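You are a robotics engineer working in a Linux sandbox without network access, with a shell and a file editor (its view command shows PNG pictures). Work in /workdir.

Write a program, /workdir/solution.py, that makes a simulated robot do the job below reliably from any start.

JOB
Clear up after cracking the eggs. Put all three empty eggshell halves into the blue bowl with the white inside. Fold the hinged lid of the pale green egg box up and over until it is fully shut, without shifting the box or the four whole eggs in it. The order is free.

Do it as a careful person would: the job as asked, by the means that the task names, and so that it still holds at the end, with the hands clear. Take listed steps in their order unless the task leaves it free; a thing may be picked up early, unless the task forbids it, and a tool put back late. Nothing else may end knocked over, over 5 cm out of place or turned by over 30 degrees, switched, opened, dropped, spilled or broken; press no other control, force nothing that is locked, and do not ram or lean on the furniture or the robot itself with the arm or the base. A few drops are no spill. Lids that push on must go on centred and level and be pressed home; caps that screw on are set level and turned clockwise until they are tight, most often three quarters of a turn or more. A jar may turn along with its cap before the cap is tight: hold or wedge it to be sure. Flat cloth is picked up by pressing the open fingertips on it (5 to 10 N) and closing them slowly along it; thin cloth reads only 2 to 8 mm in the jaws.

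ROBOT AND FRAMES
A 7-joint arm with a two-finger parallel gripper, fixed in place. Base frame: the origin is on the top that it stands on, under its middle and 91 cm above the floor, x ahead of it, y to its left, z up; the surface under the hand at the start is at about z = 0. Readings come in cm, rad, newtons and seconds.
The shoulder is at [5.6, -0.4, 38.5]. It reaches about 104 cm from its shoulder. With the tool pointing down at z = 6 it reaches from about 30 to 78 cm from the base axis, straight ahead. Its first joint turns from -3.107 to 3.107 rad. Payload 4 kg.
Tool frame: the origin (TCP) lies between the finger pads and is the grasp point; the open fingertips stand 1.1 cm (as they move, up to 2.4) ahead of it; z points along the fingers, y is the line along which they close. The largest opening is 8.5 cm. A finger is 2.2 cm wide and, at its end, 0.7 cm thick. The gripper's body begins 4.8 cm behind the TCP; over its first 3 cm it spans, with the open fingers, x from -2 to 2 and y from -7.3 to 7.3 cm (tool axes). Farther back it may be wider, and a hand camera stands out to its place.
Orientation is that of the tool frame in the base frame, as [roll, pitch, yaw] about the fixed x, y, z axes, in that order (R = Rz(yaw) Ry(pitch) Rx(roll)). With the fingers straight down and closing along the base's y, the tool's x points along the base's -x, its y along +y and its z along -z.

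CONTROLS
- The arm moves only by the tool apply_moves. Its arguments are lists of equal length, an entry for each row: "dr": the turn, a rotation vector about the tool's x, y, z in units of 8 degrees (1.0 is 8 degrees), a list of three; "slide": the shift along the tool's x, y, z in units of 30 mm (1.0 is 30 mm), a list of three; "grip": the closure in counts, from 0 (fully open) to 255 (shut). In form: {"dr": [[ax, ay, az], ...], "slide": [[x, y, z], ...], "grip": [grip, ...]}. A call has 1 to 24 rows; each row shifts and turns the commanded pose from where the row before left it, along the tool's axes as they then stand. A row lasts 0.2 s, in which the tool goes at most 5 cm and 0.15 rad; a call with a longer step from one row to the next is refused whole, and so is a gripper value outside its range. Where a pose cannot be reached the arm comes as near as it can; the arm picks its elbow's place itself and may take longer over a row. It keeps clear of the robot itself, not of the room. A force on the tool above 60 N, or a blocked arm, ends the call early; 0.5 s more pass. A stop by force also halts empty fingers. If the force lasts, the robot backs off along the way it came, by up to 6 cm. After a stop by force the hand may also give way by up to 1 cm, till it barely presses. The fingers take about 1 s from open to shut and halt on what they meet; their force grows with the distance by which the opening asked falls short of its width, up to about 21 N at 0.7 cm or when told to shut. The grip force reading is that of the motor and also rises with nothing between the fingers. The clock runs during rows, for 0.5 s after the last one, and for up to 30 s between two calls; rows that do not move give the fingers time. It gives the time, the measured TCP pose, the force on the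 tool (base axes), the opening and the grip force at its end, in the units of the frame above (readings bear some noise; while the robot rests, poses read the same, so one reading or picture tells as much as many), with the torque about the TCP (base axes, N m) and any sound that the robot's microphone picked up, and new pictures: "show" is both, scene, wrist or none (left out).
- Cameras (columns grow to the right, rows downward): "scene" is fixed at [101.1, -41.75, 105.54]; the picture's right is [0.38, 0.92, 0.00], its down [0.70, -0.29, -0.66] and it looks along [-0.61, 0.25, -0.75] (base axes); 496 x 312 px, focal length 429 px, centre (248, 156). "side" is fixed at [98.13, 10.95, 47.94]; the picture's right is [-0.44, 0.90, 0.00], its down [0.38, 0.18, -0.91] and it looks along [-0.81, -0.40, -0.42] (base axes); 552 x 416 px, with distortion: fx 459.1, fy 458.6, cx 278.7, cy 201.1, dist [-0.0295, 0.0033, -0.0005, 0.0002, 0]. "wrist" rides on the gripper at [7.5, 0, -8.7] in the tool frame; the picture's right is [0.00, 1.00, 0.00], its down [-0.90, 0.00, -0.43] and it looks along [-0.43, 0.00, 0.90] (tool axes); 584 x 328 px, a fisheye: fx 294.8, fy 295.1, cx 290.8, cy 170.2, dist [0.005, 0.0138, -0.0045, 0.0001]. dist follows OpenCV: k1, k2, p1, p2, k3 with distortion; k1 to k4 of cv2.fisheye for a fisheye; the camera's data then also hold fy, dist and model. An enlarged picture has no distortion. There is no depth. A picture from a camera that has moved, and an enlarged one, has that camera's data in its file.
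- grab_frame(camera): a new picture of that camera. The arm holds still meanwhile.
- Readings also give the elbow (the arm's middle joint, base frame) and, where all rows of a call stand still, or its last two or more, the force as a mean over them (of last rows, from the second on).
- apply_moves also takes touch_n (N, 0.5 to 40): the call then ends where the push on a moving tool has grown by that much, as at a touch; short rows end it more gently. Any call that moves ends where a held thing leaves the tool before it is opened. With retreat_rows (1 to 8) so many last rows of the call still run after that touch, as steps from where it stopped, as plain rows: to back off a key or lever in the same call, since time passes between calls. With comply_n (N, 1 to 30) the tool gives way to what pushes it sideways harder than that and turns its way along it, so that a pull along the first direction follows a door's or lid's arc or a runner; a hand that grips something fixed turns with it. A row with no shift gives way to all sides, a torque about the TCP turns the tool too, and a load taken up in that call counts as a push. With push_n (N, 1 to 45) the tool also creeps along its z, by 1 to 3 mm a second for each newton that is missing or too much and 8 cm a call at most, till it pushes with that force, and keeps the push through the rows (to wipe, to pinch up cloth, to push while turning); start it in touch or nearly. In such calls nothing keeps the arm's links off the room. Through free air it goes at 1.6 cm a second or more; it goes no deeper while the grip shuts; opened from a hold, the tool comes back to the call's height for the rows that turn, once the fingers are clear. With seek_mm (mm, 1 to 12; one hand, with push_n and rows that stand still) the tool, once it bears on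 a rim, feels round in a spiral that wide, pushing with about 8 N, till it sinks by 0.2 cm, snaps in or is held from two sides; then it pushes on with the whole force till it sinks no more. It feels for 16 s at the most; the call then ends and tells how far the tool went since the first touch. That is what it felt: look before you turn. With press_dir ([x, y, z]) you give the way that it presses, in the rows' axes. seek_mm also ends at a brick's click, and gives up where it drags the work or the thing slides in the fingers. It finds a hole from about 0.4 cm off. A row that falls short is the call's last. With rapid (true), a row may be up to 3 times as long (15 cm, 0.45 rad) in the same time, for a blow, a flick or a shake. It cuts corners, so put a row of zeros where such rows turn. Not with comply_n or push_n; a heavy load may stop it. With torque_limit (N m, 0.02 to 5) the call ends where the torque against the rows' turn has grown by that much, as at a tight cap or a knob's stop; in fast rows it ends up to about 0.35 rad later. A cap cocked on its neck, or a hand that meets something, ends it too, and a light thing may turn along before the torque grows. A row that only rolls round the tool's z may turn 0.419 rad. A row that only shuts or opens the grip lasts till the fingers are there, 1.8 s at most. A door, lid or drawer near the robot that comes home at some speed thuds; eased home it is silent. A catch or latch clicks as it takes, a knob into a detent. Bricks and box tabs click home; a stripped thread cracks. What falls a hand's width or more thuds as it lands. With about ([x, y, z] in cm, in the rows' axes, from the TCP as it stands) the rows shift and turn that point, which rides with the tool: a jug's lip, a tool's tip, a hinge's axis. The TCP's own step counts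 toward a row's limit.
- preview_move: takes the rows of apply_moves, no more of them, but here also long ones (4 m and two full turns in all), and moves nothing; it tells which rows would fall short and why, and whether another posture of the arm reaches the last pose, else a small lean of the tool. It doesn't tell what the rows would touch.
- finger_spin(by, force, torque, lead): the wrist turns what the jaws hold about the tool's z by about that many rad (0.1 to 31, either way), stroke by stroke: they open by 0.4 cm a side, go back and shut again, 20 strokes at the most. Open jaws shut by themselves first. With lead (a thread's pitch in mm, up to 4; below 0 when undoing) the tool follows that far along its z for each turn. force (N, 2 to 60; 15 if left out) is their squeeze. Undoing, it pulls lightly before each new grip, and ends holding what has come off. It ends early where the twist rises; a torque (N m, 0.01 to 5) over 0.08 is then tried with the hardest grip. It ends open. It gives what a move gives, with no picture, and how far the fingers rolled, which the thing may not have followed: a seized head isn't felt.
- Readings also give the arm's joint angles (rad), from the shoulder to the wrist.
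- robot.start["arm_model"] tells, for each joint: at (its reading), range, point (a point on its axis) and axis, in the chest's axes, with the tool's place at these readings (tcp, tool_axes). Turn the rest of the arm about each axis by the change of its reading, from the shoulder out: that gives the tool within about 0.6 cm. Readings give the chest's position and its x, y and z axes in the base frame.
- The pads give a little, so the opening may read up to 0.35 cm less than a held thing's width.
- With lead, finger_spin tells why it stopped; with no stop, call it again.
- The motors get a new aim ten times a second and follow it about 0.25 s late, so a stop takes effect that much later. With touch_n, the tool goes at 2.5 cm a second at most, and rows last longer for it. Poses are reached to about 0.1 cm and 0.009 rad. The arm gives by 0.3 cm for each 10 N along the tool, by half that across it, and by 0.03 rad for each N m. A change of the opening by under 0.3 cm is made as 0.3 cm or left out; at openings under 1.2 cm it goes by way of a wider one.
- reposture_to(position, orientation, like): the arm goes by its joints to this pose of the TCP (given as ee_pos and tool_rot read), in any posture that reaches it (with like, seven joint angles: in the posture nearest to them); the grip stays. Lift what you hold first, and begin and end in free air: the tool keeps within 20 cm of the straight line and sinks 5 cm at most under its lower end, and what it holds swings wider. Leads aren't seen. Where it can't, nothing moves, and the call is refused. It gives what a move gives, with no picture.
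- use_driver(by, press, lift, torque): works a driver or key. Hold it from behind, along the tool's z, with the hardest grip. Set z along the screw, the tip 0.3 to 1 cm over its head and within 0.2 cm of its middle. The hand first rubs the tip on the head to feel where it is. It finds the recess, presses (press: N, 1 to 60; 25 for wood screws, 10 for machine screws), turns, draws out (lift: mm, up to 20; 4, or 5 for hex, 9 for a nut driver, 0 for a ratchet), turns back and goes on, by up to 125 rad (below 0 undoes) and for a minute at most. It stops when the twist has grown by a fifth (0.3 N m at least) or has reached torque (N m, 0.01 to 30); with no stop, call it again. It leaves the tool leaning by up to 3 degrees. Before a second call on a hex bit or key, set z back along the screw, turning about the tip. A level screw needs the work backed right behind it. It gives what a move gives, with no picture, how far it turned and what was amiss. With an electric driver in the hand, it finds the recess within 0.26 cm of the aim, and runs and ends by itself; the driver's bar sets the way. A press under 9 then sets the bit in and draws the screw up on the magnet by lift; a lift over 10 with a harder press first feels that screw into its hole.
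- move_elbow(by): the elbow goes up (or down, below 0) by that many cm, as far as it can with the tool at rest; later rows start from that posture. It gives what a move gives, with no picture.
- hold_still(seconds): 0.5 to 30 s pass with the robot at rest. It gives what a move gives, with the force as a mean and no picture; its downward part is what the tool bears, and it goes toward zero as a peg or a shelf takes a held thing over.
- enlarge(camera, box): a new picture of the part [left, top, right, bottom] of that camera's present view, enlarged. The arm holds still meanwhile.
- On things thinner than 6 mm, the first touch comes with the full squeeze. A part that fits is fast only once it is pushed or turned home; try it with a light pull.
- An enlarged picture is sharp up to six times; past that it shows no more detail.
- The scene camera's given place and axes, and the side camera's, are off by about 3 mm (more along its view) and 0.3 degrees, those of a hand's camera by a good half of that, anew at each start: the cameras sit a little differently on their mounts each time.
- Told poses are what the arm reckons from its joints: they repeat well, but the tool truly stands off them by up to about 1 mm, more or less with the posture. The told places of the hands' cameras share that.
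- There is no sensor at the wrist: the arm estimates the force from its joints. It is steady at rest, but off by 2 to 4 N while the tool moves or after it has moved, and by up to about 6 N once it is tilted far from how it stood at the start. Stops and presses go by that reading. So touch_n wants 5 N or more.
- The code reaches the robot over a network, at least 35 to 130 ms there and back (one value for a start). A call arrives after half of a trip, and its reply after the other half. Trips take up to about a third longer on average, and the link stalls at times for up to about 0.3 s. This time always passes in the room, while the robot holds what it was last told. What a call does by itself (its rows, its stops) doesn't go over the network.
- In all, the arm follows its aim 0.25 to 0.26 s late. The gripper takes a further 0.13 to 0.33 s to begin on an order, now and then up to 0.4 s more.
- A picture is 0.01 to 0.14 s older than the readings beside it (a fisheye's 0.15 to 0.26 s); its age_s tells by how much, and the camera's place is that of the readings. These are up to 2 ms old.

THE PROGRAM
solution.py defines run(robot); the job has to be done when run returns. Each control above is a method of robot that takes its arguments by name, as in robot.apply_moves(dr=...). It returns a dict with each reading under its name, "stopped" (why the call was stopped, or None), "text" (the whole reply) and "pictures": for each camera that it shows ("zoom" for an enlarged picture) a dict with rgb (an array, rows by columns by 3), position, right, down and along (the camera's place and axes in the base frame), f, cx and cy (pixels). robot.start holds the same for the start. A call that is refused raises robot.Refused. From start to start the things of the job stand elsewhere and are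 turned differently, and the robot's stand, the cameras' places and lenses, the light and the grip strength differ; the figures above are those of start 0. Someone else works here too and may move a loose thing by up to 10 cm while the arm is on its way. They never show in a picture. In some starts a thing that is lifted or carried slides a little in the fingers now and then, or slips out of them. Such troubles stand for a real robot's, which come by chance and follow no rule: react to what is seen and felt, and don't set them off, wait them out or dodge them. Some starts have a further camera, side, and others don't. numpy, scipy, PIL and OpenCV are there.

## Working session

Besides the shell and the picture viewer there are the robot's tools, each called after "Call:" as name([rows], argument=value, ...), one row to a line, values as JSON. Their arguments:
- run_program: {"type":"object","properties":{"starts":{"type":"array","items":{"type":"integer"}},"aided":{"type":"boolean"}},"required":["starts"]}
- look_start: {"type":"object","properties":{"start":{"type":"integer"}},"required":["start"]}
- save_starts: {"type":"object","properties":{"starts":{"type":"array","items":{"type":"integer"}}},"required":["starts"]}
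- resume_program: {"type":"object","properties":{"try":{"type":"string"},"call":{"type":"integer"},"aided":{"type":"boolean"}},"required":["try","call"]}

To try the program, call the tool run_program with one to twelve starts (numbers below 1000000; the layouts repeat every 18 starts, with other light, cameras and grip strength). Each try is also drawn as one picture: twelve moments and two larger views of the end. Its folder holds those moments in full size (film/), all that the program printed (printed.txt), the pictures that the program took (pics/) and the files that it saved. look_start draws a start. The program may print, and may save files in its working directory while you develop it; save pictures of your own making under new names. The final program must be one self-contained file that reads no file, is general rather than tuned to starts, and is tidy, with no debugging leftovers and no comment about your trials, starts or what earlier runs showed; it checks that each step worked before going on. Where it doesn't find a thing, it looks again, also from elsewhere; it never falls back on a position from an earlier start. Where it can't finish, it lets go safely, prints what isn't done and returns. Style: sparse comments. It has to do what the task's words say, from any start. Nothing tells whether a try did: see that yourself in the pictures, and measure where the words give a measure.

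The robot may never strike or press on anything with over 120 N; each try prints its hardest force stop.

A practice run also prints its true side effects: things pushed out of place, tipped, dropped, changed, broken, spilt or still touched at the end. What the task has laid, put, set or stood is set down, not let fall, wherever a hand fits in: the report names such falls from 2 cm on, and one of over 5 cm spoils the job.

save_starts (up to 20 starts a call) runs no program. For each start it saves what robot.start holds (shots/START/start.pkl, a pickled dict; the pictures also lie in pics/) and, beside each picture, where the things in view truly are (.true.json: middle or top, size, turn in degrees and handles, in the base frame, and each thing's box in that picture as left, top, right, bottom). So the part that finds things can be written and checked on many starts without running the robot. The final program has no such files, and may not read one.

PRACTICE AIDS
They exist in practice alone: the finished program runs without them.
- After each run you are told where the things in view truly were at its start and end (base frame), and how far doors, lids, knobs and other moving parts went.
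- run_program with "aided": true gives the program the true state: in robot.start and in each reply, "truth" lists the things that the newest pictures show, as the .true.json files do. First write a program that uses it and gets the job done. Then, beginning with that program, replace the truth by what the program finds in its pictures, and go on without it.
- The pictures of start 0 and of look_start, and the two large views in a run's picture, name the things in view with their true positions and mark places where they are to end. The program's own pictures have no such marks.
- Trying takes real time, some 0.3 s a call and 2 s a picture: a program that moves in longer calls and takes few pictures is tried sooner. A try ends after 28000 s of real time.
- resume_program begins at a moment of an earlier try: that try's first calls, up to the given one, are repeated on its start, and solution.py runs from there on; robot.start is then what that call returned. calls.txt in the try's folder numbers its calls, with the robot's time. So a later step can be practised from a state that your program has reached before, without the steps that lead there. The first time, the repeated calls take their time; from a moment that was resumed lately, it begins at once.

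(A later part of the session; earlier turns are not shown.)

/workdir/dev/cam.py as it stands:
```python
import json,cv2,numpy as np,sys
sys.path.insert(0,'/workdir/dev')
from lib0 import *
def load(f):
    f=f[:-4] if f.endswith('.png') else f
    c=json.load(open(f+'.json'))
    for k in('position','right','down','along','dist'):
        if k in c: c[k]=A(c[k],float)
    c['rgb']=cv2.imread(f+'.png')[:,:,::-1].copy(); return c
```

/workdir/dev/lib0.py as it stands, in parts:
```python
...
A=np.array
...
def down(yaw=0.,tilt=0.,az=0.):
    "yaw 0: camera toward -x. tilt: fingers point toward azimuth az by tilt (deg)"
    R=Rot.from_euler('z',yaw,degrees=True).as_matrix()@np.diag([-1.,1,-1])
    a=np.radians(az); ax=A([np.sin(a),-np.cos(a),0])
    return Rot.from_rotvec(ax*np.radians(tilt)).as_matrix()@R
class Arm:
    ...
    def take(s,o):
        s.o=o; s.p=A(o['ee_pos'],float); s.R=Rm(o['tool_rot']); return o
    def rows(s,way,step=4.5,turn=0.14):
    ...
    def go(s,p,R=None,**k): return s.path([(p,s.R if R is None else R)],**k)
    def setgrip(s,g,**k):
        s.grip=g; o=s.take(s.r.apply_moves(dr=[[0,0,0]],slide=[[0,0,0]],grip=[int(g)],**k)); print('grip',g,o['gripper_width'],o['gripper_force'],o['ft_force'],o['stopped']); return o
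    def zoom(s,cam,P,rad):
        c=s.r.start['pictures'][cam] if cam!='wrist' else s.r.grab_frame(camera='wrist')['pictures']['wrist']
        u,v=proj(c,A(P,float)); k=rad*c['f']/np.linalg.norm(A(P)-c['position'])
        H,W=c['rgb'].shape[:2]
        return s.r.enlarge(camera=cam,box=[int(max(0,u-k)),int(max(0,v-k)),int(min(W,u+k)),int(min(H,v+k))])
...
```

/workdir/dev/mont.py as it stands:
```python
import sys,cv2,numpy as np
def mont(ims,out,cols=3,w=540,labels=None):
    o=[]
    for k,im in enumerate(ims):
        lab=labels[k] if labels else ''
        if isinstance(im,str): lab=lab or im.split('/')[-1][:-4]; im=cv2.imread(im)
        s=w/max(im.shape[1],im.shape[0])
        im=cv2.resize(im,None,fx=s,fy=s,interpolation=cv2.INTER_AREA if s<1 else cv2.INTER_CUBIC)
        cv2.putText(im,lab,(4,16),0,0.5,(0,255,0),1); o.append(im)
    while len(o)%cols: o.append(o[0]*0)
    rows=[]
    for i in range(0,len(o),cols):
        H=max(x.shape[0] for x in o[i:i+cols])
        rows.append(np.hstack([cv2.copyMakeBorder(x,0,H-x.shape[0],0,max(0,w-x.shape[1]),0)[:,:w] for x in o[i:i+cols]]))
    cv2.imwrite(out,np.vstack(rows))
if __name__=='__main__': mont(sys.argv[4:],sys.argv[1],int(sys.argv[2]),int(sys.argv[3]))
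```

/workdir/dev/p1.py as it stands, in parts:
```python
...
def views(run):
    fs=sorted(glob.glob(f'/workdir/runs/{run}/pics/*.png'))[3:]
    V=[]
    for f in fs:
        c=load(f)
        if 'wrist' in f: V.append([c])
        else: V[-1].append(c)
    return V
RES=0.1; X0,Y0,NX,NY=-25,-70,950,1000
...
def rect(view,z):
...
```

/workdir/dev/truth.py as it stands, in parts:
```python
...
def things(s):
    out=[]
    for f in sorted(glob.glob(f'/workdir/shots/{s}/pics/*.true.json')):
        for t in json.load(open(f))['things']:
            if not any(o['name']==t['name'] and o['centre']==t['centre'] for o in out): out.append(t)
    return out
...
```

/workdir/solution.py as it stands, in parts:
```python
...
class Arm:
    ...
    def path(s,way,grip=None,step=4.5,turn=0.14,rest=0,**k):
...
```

View /workdir/dev/v.png

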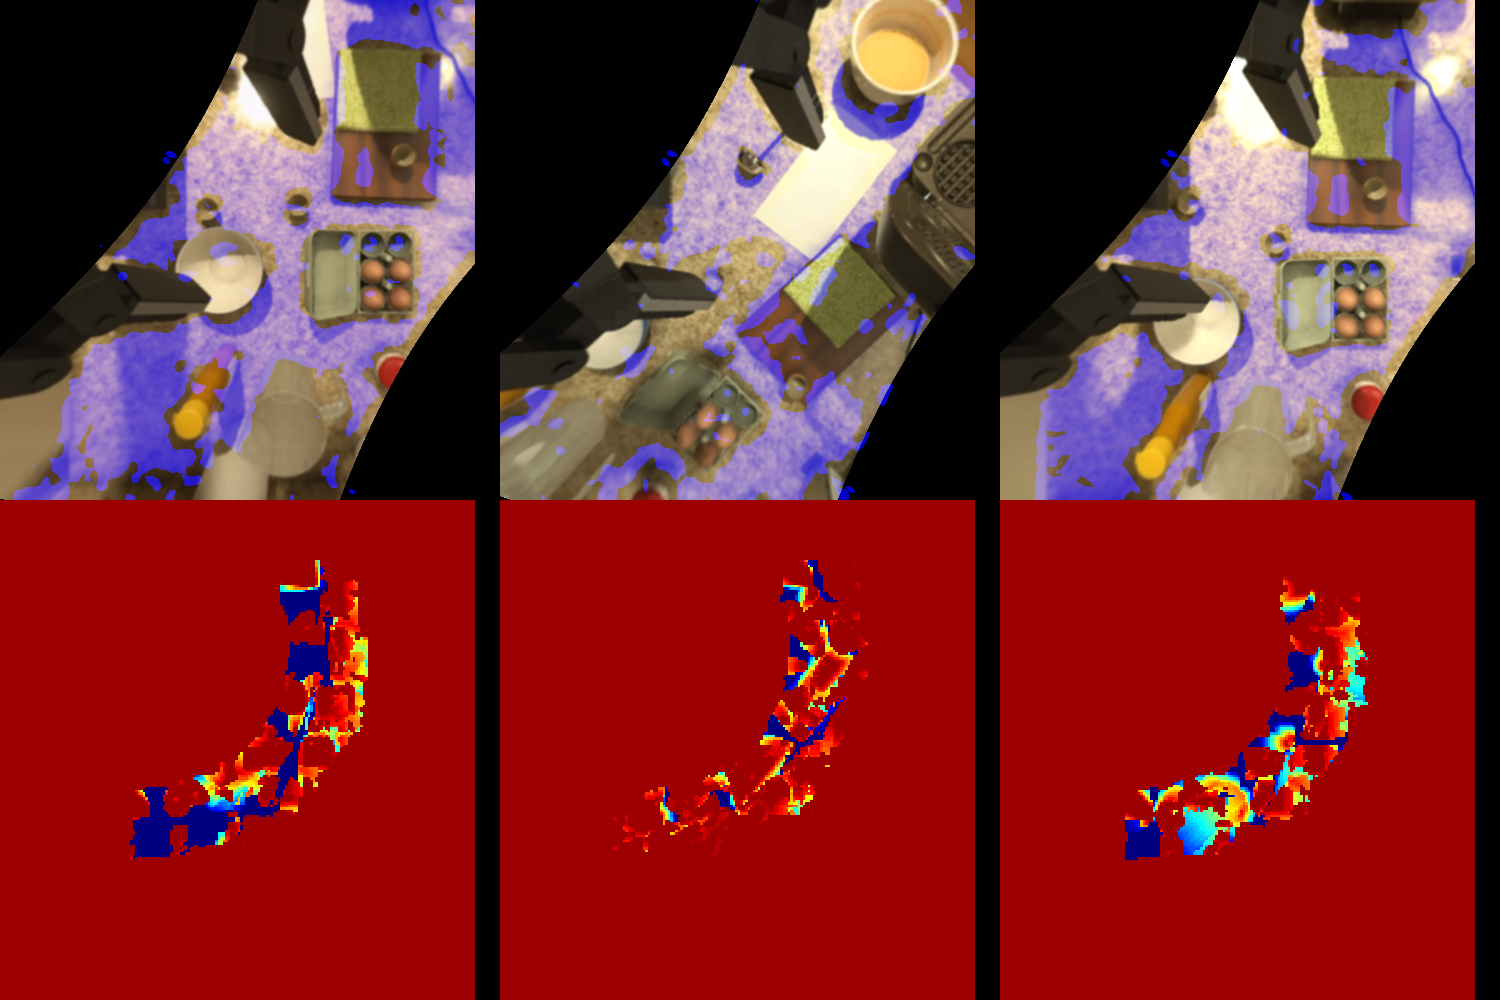

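```bash
cd /workdir/dev; cat > p3.py <<'E'
from p1 import *
def band(L):
    g=L.mean(-1); return np.clip(cv2.GaussianBlur(g,(0,0),1.5)-cv2.GaussianBlur(g,(0,0),5),-0.08,0.08)
def shift(a,b,x,y):
    i,j=int((x-X0)/RES),int((y-Y0)/RES)
    r=cv2.matchTemplate(b[j-40:j+40,i-40:i+40],a[j-30:j+30,i-30:i+30],cv2.TM_CCOEFF_NORMED); k=np.unravel_index(r.argmax(),r.shape)
    return f'({k[1]-10},{k[0]-10}){r.max():.2f}'
for s,pt in ((7,(23,-22)),(0,(28,-8)),(1,(31,-14)),(35,(27,-10))):
    V=views(f'005_start{s}')
    N=[band(rect(v[:1],0)[0]) for v in V]; Z=[band(rect(v[1:],0)[0]) for v in V]
    print(s,'native vs tile',[shift(N[i],Z[i],*pt) for i in range(5)])
    print(s,'tile i vs 2',[shift(Z[2],Z[i],*pt) for i in range(5)])
    print(s,'native i vs 2',[shift(N[2],N[i],*pt) for i in range(5)])
    print([ (V[i][0]['position']-V[i][1]['position']).round(2).tolist() for i in range(5)])
E
python3 p3.py
```

```text
7 native vs tile ['(-2,1)0.63', '(-1,1)0.96', '(-2,-2)0.95', '(-1,1)0.21', '(-10,-10)0.00']
7 tile i vs 2 ['(-4,0)0.30', '(-1,0)0.97', '(0,0)1.00', '(-9,8)0.08', '(-10,-10)0.00']
7 native i vs 2 ['(-5,-3)0.31', '(-1,-4)0.93', '(0,0)1.00', '(0,4)0.30', '(0,6)0.28']
[[0.0, 0.0, 0.0], [0.0, 0.0, 0.0], [0.0, 0.01, -0.01], [0.0, 0.01, 0.0], [0.0, 0.01, 0.0]]
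0 native vs tile ['(7,-1)0.05', '(-1,0)0.73', '(-1,0)0.96', '(-1,-1)0.96', '(-1,-1)0.60']
0 tile i vs 2 ['(-6,-7)0.01', '(0,1)0.47', '(0,0)1.00', '(0,-2)0.99', '(1,-3)0.53']
0 native i vs 2 ['(1,2)0.31', '(0,1)0.47', '(0,0)1.00', '(0,-1)0.99', '(0,-1)0.68']
[[0.0, 0.0, 0.0], [0.02, 0.01, 0.01], [0.01, 0.01, 0.0], [0.01, 0.02, 0.0], [0.01, 0.0, 0.0]]
1 native vs tile ['(-10,-10)0.00', '(-1,-1)0.61', '(-1,-1)0.98', '(-1,-1)0.97', '(-10,-5)0.30']
1 tile i vs 2 ['(-10,-10)0.00', '(-1,-1)0.54', '(0,0)1.00', '(0,0)0.99', '(-6,-5)0.11']
1 native i vs 2 ['(7,-7)0.14', '(-2,-1)0.51', '(0,0)1.00', '(0,1)0.98', '(-8,-2)0.25']
[[0.0, 0.0, -0.01], [-0.02, -0.01, 0.01], [0.01, 0.02, 0.0], [0.01, 0.03, 0.0], [0.0, 0.03, 0.0]]
35 native vs tile ['(0,0)0.49', '(-1,1)0.95', '(0,2)0.94', '(0,-1)0.93', '(10,-10)0.02']
35 tile i vs 2 ['(-1,1)0.40', '(0,0)0.99', '(0,0)1.00', '(1,-1)0.92', '(-2,1)0.13']
35 native i vs 2 ['(-1,4)0.46', '(1,1)0.98', '(0,0)1.00', '(1,2)0.89', '(2,-1)0.17']
[[0.0, 0.0, 0.0], [0.0, -0.01, 0.01], [-0.01, -0.01, 0.0], [-0.01, -0.01, -0.01], [0.01, -0.01, 0.0]]
```

```bash
cd /workdir
cat > dev/s1_vision.py <<'E'
"""Puts three eggshell halves into the blue bowl and shuts the egg box. Lengths in cm, angles in degrees."""
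from collections import namedtuple
from itertools import product

import cv2
import numpy as np
from scipy.spatial.transform import Rotation

UP = np.array([0.0, 0.0, 1.0])

SHELLS = 3
SHELL_R, SHELL_H = 2.0, 2.6
BOWL_R, BOWL_H, BOWL_FLOOR = 7.4, 6.7, 0.8
BOWL_WALL = np.array([[0, 0.6], [3.4, 0.6], [5.25, 2.5], [6.6, 4.5], [7.3, 6.6]])
BOX_DEPTH, BOX_HALF, HINGE_Z, LID_H, LID_OPEN = 10.5, 7.75, 3.5, 3.4, 150.0

Box = namedtuple("Box", "x y yaw lid")  # middle of the hinge, heading of the front, angle of the lid


def heading(angle):
    a = np.radians(angle)
    return np.stack([np.cos(a), np.sin(a), 0 * a], -1)


def span(half, step):
    n = round(half / step)
    return np.arange(-n, n + 1) * step


def lattice(centre, half, step, z):
    x, y = np.meshgrid(centre[0] + span(half, step), centre[1] + span(half, step))
    return np.stack([x, y, np.full_like(x, z)], -1).astype(np.float32)


def apart(a, b):
    return np.linalg.norm(np.asarray(a)[..., :2] - np.asarray(b)[..., :2], axis=-1)


def box_frame(box, lid=0.0):
    """Origin and axes (rows: away from the hinge, along it, up) of the tray, or of the lid at an angle."""
    front, c, s = heading(box.yaw), np.cos(np.radians(lid)), np.sin(np.radians(lid))
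    return np.array([box.x, box.y, HINGE_Z]), np.array([c * front + s * UP, np.cross(UP, front), c * UP - s * front])


def from_box(box, points, lid=0.0):
    origin, axes = box_frame(box, lid)
    return origin + np.asarray(points) @ axes


def to_box(box, points, lid=0.0):
    origin, axes = box_frame(box, lid)
    return (points - origin) @ axes.T


# ---- Seeing. A view is a list of pictures from one place, the finest last.

def project(picture, points):
    d = points - np.float32(picture["position"])
    x, y, z = (d @ np.float32(picture[axis]) for axis in ("right", "down", "along"))
    if picture.get("model") == "fisheye":
        r = np.hypot(x, y) + 1e-6
        t = np.arctan2(r, z)
        scale = t * np.polyval(np.float32([*picture["dist"][::-1], 1]), t * t) / r
    else:
        scale = 1 / np.maximum(z, 1e-3)
    return np.stack([picture["f"] * x * scale + picture["cx"],
                     picture.get("fy", picture["f"]) * y * scale + picture["cy"]], -1).astype(np.float32)


def sample(view, points, step):
    """Log colours at a sheet of points that lie a step apart, and which of them are in view."""
    colour, seen = np.zeros(points.shape, np.float32), np.zeros(points.shape[:2], bool)
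    for picture in view:
        pixels = project(picture, points) - 0.5
        inside = ((pixels > 1) & (pixels < np.array(picture["rgb"].shape[1::-1]) - 2)).all(-1)
        blur = max(0.6, 0.35 * step * picture["f"] / (picture["position"][2] - points[0, 0, 2]))
        image = cv2.GaussianBlur(np.log(picture["rgb"].astype(np.float32) + 8), (0, 0), float(blur))
        colour[inside] = cv2.remap(image, pixels, None, cv2.INTER_LINEAR)[inside]
        seen |= inside
    return colour, seen


class Flat:
    """A view laid on a level plane, with its edges as doubled angles."""

    def __init__(self, view, centre, half, step, z):
        points = lattice(centre, half, step, z)
        self.eye, self.corner, self.step, self.z = np.float32(view[0]["position"]), points[0, 0, :2], step, z
        self.colour, self.seen = sample(view, points, step)
        dx, dy = (cv2.Sobel(self.colour, -1, i, 1 - i) / 8 for i in (1, 0))
        edges = np.stack([(dx * dx - dy * dy).mean(-1), (2 * dx * dy).mean(-1)], -1)
        edges /= np.linalg.norm(edges, axis=-1, keepdims=True) + 0.025 ** 2
        self.edges = edges * cv2.erode(self.seen.astype(np.uint8), np.ones((3, 3)))[..., None]

    def pixels(self, points):
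        stretch = (self.eye[2] - self.z) / (self.eye[2] - points[..., 2:])
        return np.float32((self.eye[:2] + (points[..., :2] - self.eye[:2]) * stretch - self.corner) / self.step)

    def read(self, image, points):
        return cv2.remap(np.float32(image), self.pixels(points), None, cv2.INTER_LINEAR)

    def rings(self, radius, width):
        """For each middle, how well the edges around it follow a circle (1 at best)."""
        x, y = np.meshgrid(*[span(radius + 3 * width, self.step)] * 2)
        band, angle = np.exp(-0.5 * ((np.hypot(x, y) - radius) / width) ** 2), 2 * np.arctan2(y, x)
        return sum(cv2.filter2D(self.edges[..., i], -1, np.float32(band * wave(angle) / band.sum()),
                                borderType=cv2.BORDER_CONSTANT) for i, wave in enumerate((np.cos, np.sin)))


def tint(colour):
    """Redness and yellowness, whatever the brightness."""
    return colour[..., :2] - colour[..., 1:]


def best_of(scores, count=3):
    return np.sort(scores, 0)[-count:].mean(0)


def find_rings(flats, radius, heights, centre, half, count):
    """The best level circles that the views agree on, as (middle, score)."""
    step = flats[0].step
    votes = [flat.rings(radius, 0.8 * step) for flat in flats]
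    lenient = [cv2.dilate(vote, np.ones((3, 3))) for vote in votes]
    points = lattice(centre, half, 1.5 * step, 0)
    scores = np.max([best_of([f.read(v, points + z * UP) for f, v in zip(flats, lenient)]) for z in heights], 0)
    found = []
    for _ in range(count):
        peak = np.unravel_index(scores.argmax(), scores.shape)
        near = np.vstack([lattice(points[peak], 5 * step, step / 2, z) for z in np.linspace(heights[0], heights[-1], 4 * len(heights) - 3)])
        total = sum(f.read(v, near) for f, v in zip(flats, votes))
        found.append((near[np.unravel_index(total.argmax(), total.shape)].astype(float), scores[peak]))
        scores[apart(points, points[peak]) < 3.2] = -1
    return found


def ring_tints(flats, middle, radii):
    """Tints on circles about a middle: views by radii by angles, NaN where out of view."""
    points = middle + np.array(radii)[:, None, None] * heading(np.arange(0, 360, 10.0))
    return np.array([np.where(f.read(f.seen, points)[..., None] > 0.99, tint(f.read(f.colour, points)), np.nan) for f in flats])


class Counter:
    """Where the counter is bare, which is where its grain matches between views, and its tint there."""
    STEP = 0.2

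    def __init__(self, views, centre, half):
        flats = [Flat(view, centre, half, self.STEP, 0.0) for view in views]
        greys = [flat.colour.mean(-1) for flat in flats]
        grain = [np.clip(cv2.GaussianBlur(g, (0, 0), 1.0) - cv2.GaussianBlur(g, (0, 0), 2.5), -0.06, 0.06) for g in greys]
        power = [cv2.GaussianBlur(g * g, (0, 0), 4) + 0.006 ** 2 for g in grain]
        bare, tints = np.zeros(greys[0].shape, np.uint8), []
        for i in range(len(flats) - 1):
            match = 2 * cv2.GaussianBlur(grain[i] * grain[i + 1], (0, 0), 4) / (power[i] + power[i + 1])
            match = cv2.morphologyEx(np.uint8((match > 0.55) & flats[i].seen & flats[i + 1].seen), cv2.MORPH_OPEN, np.ones((9, 9)))
            bare |= match
            tints.append(tint(flats[i].colour[match > 0]))
        self.tint = np.median(np.vstack(tints), 0)
        self.bare = cv2.morphologyEx(bare, cv2.MORPH_CLOSE, np.ones((9, 9)))
        self.points = lattice(centre, half, self.STEP, 0)
E
cat > dev/t1.py <<'E'
import sys,glob,time; sys.path.insert(0,'/workdir/dev')
from p1 import views; import truth
from mont import mont
from s1_vision import *
np.set_printoptions(precision=2,suppress=True,linewidth=200)
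out=[]
for s in (0,1,7,9,15,35):
    t=time.time(); V=views(f'005_start{s}'); T=truth.things(s)
    C=Counter(V,(24,-18),48); 
    F=[Flat(v,(24,-18),48,0.1,3.6) for v in V]
    sh=[t for t in T if t['name']=='egg shell']; bw=[t['centre'] for t in T if t['name']=='egg bowl'][0]
    L=[t for t in T if t['name']=='egg box lid'][0]; b=Box(*L['pivot'][:2],np.degrees(np.arctan2(-L['axis'][1],-L['axis'][0]))-90,150)
    print('==',s,C.tint)
    tt=lambda p,r: np.nanmedian(ring_tints(F,np.array(p),r).reshape(-1,2),0)-C.tint
    for p,sc in find_rings(F,2.0,[2.2,3.1,4.0,4.9,5.8],(24,-18),46,14):
        q=to_box(b,p)
        if -10<q[0]<11 and abs(q[1])<8: continue
        k=min(sh,key=lambda t:apart(t['centre'],p))
        if apart(k['centre'],p)<1: print('  shell',p-[*k['centre'][:2],k['foot_top_z'][1]],round(sc,2),tt(p,[.5,1,1.4]))
        elif sc>0.36: print('  other',p,round(sc,2),tt(p,[.5,1,1.4]))
    for p,sc in find_rings(F,7.4*1.07,[6.7],(24,-18),46,2):
        ti=ring_tints(F,p,np.arange(7.1,8.1,0.1))-C.tint
        print('  bowl',p-bw,round(sc,2),tt(p,[2,4,6]),'rim',np.nanpercentile(np.nanmin(np.nan_to_num(ti.sum(-1),nan=9),1),[10,30]))
    print('  lid',tt(from_box(b,[5,0,3.4],150),[1,2]),'egg',tt(from_box(b,[2.8,0,1.5]),[.5,1]),'cloth',tt(from_box(b,[4,34,-.5]),[1,3]),'board',tt(from_box(b,[12,17,-1.3]),[1,2]),'paper',tt(from_box(b,[-13,43,-3.5]),[1,3]),round(time.time()-t))
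    out.append(np.dstack([C.bare*255]*3)[::-1].copy())
mont(out,'/workdir/dev/v.png',6,300)
E
python3 dev/t1.py 2>&1 | grep -v Warn
```

```text
== 0 [0.22 0.48]
  shell [-0.1 -0.1  0.4] 0.81 [0.01 0.06]
  shell [-0.1  -0.25  0.27] 0.7 [-0.02 -0.  ]
  shell [-0.25 -0.1   0.2 ] 0.5 [-0.04 -0.08]
  other [ 53.   -41.85   5.35] 0.45 [ 1.07 -0.12]
  other [ 21.6  -54.     4.68] 0.38 [ 0.02 -0.  ]
  other [ 20.9  -39.95   2.2 ] 0.38 [0.26 1.01]
  bowl [-0.15  0.05  3.3 ] 0.79 [-0.08 -0.21] rim [-0.74 -0.57]
  bowl [27.6 33.4  3.3] 0.25 [-0.14  0.21] rim [-0.17 -0.06]
  lid [-0.16 -0.14] egg [ 0.17 -0.03] cloth [-0.14  0.22] board [ 0.21 -0.  ] paper [-0.09 -0.27] 4
== 1 [0.25 0.52]
  shell [-0.15 -0.25 -0.25] 0.77 [0.02 0.09]
  shell [-0.05 -0.15 -0.28] 0.76 [-0.01  0.02]
  shell [ 0.3  -0.35 -0.17] 0.72 [-0.02 -0.  ]
  other [ 52.3 -47.7   5.8] 0.48 [ 1.11 -0.07]
  other [ 20.5  -45.85   2.2 ] 0.42 [0.26 1.01]
  other [57.6  17.5   2.88] 0.36 [-0.   -0.04]
  bowl [-0.05 -0.45  3.3 ] 0.84 [-0.14 -0.22] rim [-0.79 -0.58]
  bowl [21.9   2.75  3.3 ] 0.24 [-0.14 -0.12] rim [-0.33 -0.31]
  lid [-0.16 -0.14] egg [ 0.17 -0.02] cloth [-0.13  0.24] board [ 0.22 -0.  ] paper [-0.25 -0.38] 4
== 7 [0.15 0.44]
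  shell [ 0.15 -0.3  -0.85] 0.71 [-0.01  0.01]
  shell [-0.05 -0.1  -0.25] 0.66 [-0.01  0.  ]
  shell [ 0.    0.   -0.28] 0.53 [0.   0.01]
  other [56.55 -5.5   5.8 ] 0.47 [-0.01 -0.06]
  other [ 47.7 -16.6   4.9] 0.37 [0.   0.01]
  other [25.3  -3.4   3.33] 0.37 [-0.02 -0.11]
  bowl [0.1  0.05 3.3 ] 0.64 [-0.08 -0.21] rim [-0.64 -0.42]
  bowl [52.   47.75  3.3 ] 0.56 [0.14 0.3 ] rim [-0.32 -0.19]
  lid [-0.14 -0.12] egg [ 0.2  -0.01] cloth [-0.12  0.27] board [0.07 0.12] paper [-0.11 -0.27] 4
== 9 [0.23 0.48]
  shell [ 0.15  0.2  -0.4 ] 0.7 [0.01 0.02]
  shell [ 0.1   0.15 -0.28] 0.64 [-0.02  0.  ]
  shell [-0.   -0.05  0.2 ] 0.6 [-0.03 -0.1 ]
  other [ 48.8  -48.     4.22] 0.41 [ 1.11 -0.08]
  bowl [0.05 0.05 3.3 ] 0.82 [-0.07 -0.18] rim [-0.67 -0.44]
  bowl [25.85 -5.45  3.3 ] 0.22 [-0.15 -0.12] rim [-0.33 -0.31]
  lid [-0.16 -0.13] egg [ 0.19 -0.01] cloth [-0.15  0.21] board [0.21 0.  ] paper [-0.13 -0.29] 4
== 15 [0.18 0.47]
  shell [ 0.05 -0.3  -0.05] 0.84 [0.02 0.08]
  shell [ 0.15 -0.2   0.05] 0.71 [-0.03 -0.01]
  shell [ 0.2 -0.2  0.2] 0.69 [-0.04 -0.03]
  other [ 47.4 -47.6   5.8] 0.42 [ 1.09 -0.07]
  other [ 16.05 -45.65   2.2 ] 0.37 [0.26 1.03]
  other [40.85 -0.8   2.88] 0.36 [-0.18  0.13]
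  bowl [ 0.05 -0.25  3.3 ] 0.84 [-0.09 -0.22] rim [-0.63 -0.5 ]
  bowl [21.95  2.95  3.3 ] 0.24 [-0.15 -0.15] rim [-0.34 -0.32]
  lid [-0.16 -0.16] egg [ 0.17 -0.02] cloth [-0.13  0.25] board [0.22 0.01] paper [-0.18 -0.45] 4
== 35 [0.21 0.48]
  shell [ 0.15 -0.15 -0.25] 0.78 [ 0.03 -0.01]
  shell [ 0.45 -0.25 -0.17] 0.71 [0.02 0.05]
  shell [ 0.3  -0.3  -0.05] 0.59 [-0.03 -0.04]
  other [ 53.5  -42.55   4.9 ] 0.45 [ 1.08 -0.14]
  other [ 22.15 -55.35   2.88] 0.39 [ 0.03 -0.01]
  other [ 21.25 -40.2    2.2 ] 0.37 [0.26 0.92]
  bowl [ 0.2 -0.3  3.3] 0.77 [-0.07 -0.19] rim [-0.69 -0.51]
  bowl [ 18.7  -26.45   3.3 ] 0.25 [-0.06 -0.14] rim [-0.3  -0.25]
  lid [-0.15 -0.15] egg [ 0.17 -0.03] cloth [-0.13  0.19] board [ 0.22 -0.01] paper [-0.08 -0.24] 4
```

View /workdir/dev/v.png

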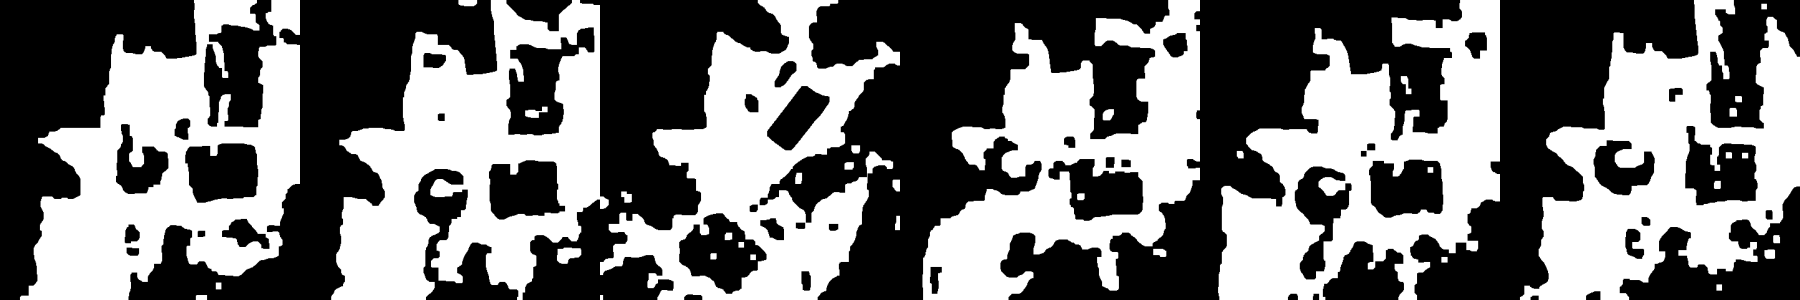

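```bash
cd /workdir
cat > dev/e4.py <<'E'
def run(robot):
    a=Arm(robot)
    way=[([50-4*k,-3,38],down(25*k*(1 if a.o['joint angles'][6]<0 else -1)*1.8,18*k/4,0)) for k in range(1,5)]
    a.path(way)
    o=a.take(robot.move_elbow(by=20)); print(o['text'])
    def prev(way):
        dr,sl=a.rows(way,400,3.2)
        o=robot.preview_move(dr=dr,slide=sl,grip=[0]*len(dr)); return o
    for k,(P,yaw,tilt) in enumerate([([16.1,-5.3,3.0],180-27,10),([16.1,-5.3,3.0],180-27,25),([13.7,-10.9,3],180,27),([12.7,-10.9,3],180,27),([11.7,-10.9,3],180,27),([16,0.8,3],180,27),([14,0.8,3],180,32)]):
        R=down(yaw,tilt,yaw); P=A(P,float)
        o=prev([(P-10*R[:,2],R),(P,R)]); print(P,tilt,o if k<2 else o['text'])
    R=down(153,25,153); P=A([16.1,-5.3,3.2])
    a.path([(P-12*R[:,2],R)],grip=70,rest=1); a.zoom('wrist',[16.1,-5.3,2.5],5)
    a.go(P,touch_n=6,step=0.5); a.zoom('side',P,12)
    a.setgrip(150)
    a.go(P-12*R[:,2]); 
    a.go([15.1,-23.3,16],down(180-70),show='wrist')
    o=a.go([15.1,-23.3,3.],touch_n=6,step=0.5)
    a.setgrip(110); a.go([15.1,-23.3,16])
    a.go([25,-26,38],down(180-50,18,-50))
    o=a.take(robot.move_elbow(by=20)); print(o['joint angles'],o['clock'])
E
cat dev/lib0.py dev/e4.py > solution.py
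```

```text
(no output)
```

Call:
run_program(starts=[3], aided=true)

```text
start 3: the program ran to its end; ended at 33 s after 23 calls; force stops 0; side effects: none; picture: runs/006_start3/film.png
truly, at the start (base frame, cm): egg shell middle [43.8, -4.4, 3.7], turned -118.0 degrees; egg bowl middle [15.1, -23.3, 3.4], turned -137.0 degrees; egg shell middle [17.6, 3.5, 1.3], turned 4.0 degrees; egg shell middle [16.1, -5.3, 1.4], turned -83.0 degrees; egg box lid middle [39.8, -24.0, 4.1], turned to 150.0 degrees (shut 0.0, open 150.0); waffle iron lid middle [55.0, 21.5, 19.5], turned to 122.0 degrees (shut 0.0, open 122.0); cutting board middle [51.5, 3.8, 1.1], turned 178.0 degrees; dishcloth middle [49.8, 10.1, 2.8], its own corners [[57.8, 17.1, 2.5], [42.8, 17.8, 2.5], [42.4, 17.2, 3.1], [57.5, 16.9, 3.1]], 53% lying open; egg middle [48.5, -24.0, 3.1], turned -95.0 degrees; egg middle [53.5, -24.0, 3.2], turned -155.0 degrees; egg box middle [51.0, -24.0, 1.7], turned 90.0 degrees; waffle iron plug middle [76.5, -14.7, 6.2], turned 180.0 degrees; egg middle [48.5, -29.1, 3.2], turned 144.0 degrees; waffle iron cord middle [69.3, 7.4, 0.5]; egg middle [53.4, -29.1, 3.1], turned 85.0 degrees
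truly, at the end (base frame, cm): egg shell middle [15.4, -23.0, 2.3], turned -132.0 degrees; egg bowl middle [15.1, -23.3, 3.4], turned -137.0 degrees; egg shell middle [17.6, 3.5, 1.3], turned 4.0 degrees; egg box lid middle [39.8, -24.0, 4.1], turned to 150.0 degrees (shut 0.0, open 150.0); cane syrup bottle flip lid middle [20.4, -42.0, 17.1], turned to -0.0 degrees (shut 0.0, open 150.0); cane syrup bottle middle [20.5, -42.0, 8.3], turned -100.0 degrees; measuring jug middle [34.0, -45.0, 7.3], turned 20.0 degrees; egg middle [48.5, -29.1, 3.2], turned 144.0 degrees; kitchen roll middle [24.0, -59.0, 11.5], turned 180.0 degrees; egg middle [48.5, -24.0, 3.1], turned -95.0 degrees; egg shell middle [43.8, -4.4, 3.7], turned -118.0 degrees; egg box middle [51.0, -24.0, 1.7], turned 90.0 degrees
truly, parts that move: egg box lid turns from 0 (shut) to 150 (open) degrees: 150 at the start, 150 to 150 on the way, 150 at the end; waffle iron lid turns from 0 (shut) to 122 (open) degrees: 122 at the start, 122 to 122 on the way, 122 at the end; cane syrup bottle flip lid turns from 0 (shut) to 150 (open) degrees: -0 at the start, -0 to -0 on the way, -0 at the end; dial turns from 0 (shut) to 355 (open) degrees: 0 at the start, 0 to 0 on the way, 0 at the end
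, 0.0], 'pivot': [45.7, -24.0, 3.5], 'now': 150.0, 'shut_open': [0.0, 150.0]}, {'name': 'waffle iron lid', 'centre': [55.0, 21.5, 19.5], 'handles': [[55.0, 12.5, 33.0]], 'moves': 'turns', 'axis': [1.0, 0.0, 0.0], 'pivot': [55.0, 31.2, 8.8], 'now': 122.0, 'shut_open': [0.0, 122.0]}, {'name': 'dishcloth', 'centre': [49.8, 10.1, 2.8], 'corners': [[57.0, 2.2, 2.5], [57.8, 17.1, 2.5], [42.8, 17.8, 2.5], [41.9, 2.9, 2.5]], 'top_z': 3.3, 'own_corners': [[57.8, 17.1, 2.5], [42.8, 17.8, 2.5], [42.4, 17.2, 3.1], [57.5, 16.9, 3.1]], 'lies_open': 0.53}, {'name': 'cutting board', 'centre': [51.5, 3.8, 1.1], 'size': [20.0, 28.0, 2.2], 'yaw': 178.0, 'tilt': 0, 'foot_top_z': [0.0, 2.2]}, {'name': 'egg', 'centre': [48.5, -24.0, 3.1], 'size': [4.2, 4.2, 5.5], 'yaw': -95.0, 'tilt': 1, 'foot_top_z': [0.4, 5.9]}, {'name': 'batter ladle', 'centre': [20.3, 23.5, 3.0], 'size': [20.1, 5.6, 5.9], 'yaw': -90.0, 'tilt': 0, 'foot_top_z': [0.0, 5.9], 'handles': [[20.4, 27.3, 1.9]]}], 'pictures': {}}
[ 13.7 -10.9   3. ] 27 every row is in reach
[ 12.7 -10.9   3. ] 27 every row is in reach
[ 11.7 -10.9   3. ] 27 every row is in reach
[16.   0.8  3. ] 27 every row is in reach
[14.   0.8  3. ] 32 every row is in reach
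t 9.3 at [20.69, -7.57, 14.0] err [ 0.07  0.03 -0.08] 0.14 F [0.5, 1.9, -1.2] w 6.24 0.0 q [0.012, 0.693, 0.674, 2.374, -0.525, 0.73, 0.649]
t 14.9 at [16.24, -5.32, 3.14] err [ 0.14 -0.02 -0.06] 0.25 F [0.5, 1.4, -0.7] w 6.24 0.1 q [-0.38, 1.019, 0.127, 2.492, -0.988, 0.127, 1.009]
grip 150 3.95 20.0 [0.2, 1.6, -0.3] None
t 18.2 at [20.5, -7.53, 14.18] err [-0.12  0.07  0.1 ] 0.12 F [0.3, 0.4, -0.6] w 3.95 19.9 q [0.007, 0.682, 0.668, 2.379, -0.515, 0.723, 0.641]
t 20.3 at [15.17, -23.38, 15.92] err [ 0.07 -0.08 -0.08] 0.1 F [0.7, 1.6, 0.1] w 3.95 20.1 q [-0.634, 0.48, 0.756, 2.482, -0.853, 0.435, 0.915]
STOP stopped in row 2: the force on the tool changed by as much as was asked; the commanded pose now lies on the row's line, as far along as the tool got
t 26.6 at [15.17, -23.31, 3.9] err [ 0.07 -0.01  0.9 ] 0.2 F [0.5, 1.0, 1.1] w 3.95 19.7 q [-0.833, 0.934, 0.499, 2.512, -2.082, 0.459, 2.059]
grip 110 4.84 0.0 [0.5, 0.9, 1.3] None
t 30.0 at [15.09, -23.32, 16.05] err [-0.01 -0.02  0.05] 0.5 F [-0.1, 1.7, 0.9] w 4.84 0.1 q [-1.731, 0.51, -0.703, 2.45, -2.262, -0.429, 2.185]
t 32.1 at [24.99, -26.09, 37.96] err [-0.01 -0.09 -0.04] 0.4 F [1.1, 2.0, 0.8] w 4.84 0.1 q [-2.594, 0.412, -2.009, 2.105, -2.59, -0.967, 2.615]
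[-2.784, 0.3, -2.054, 2.107, -2.756, -0.892, 2.817] 33.4
```

```bash
cd /workdir && ls && ls dev runs
```

```text
dev
pics
runs
shots
solution.py
start0
dev:
cam.py
e1.py
e2.py
e3.py
e4.py
lib0.py
m_scene0.png
m_scene1.png
m_scene2.png
m_side0.png
m_side1.png
m_side2.png
m_wrist0.png
m_wrist1.png
m_wrist2.png
mont.py
p1.py
p2.py
p3.py
s1_vision.py
t1.py
truth.py
v.png

runs:
003_start4
004_start2
005_start0
005_start1
005_start15
005_start35
005_start7
005_start9
006_start3
```

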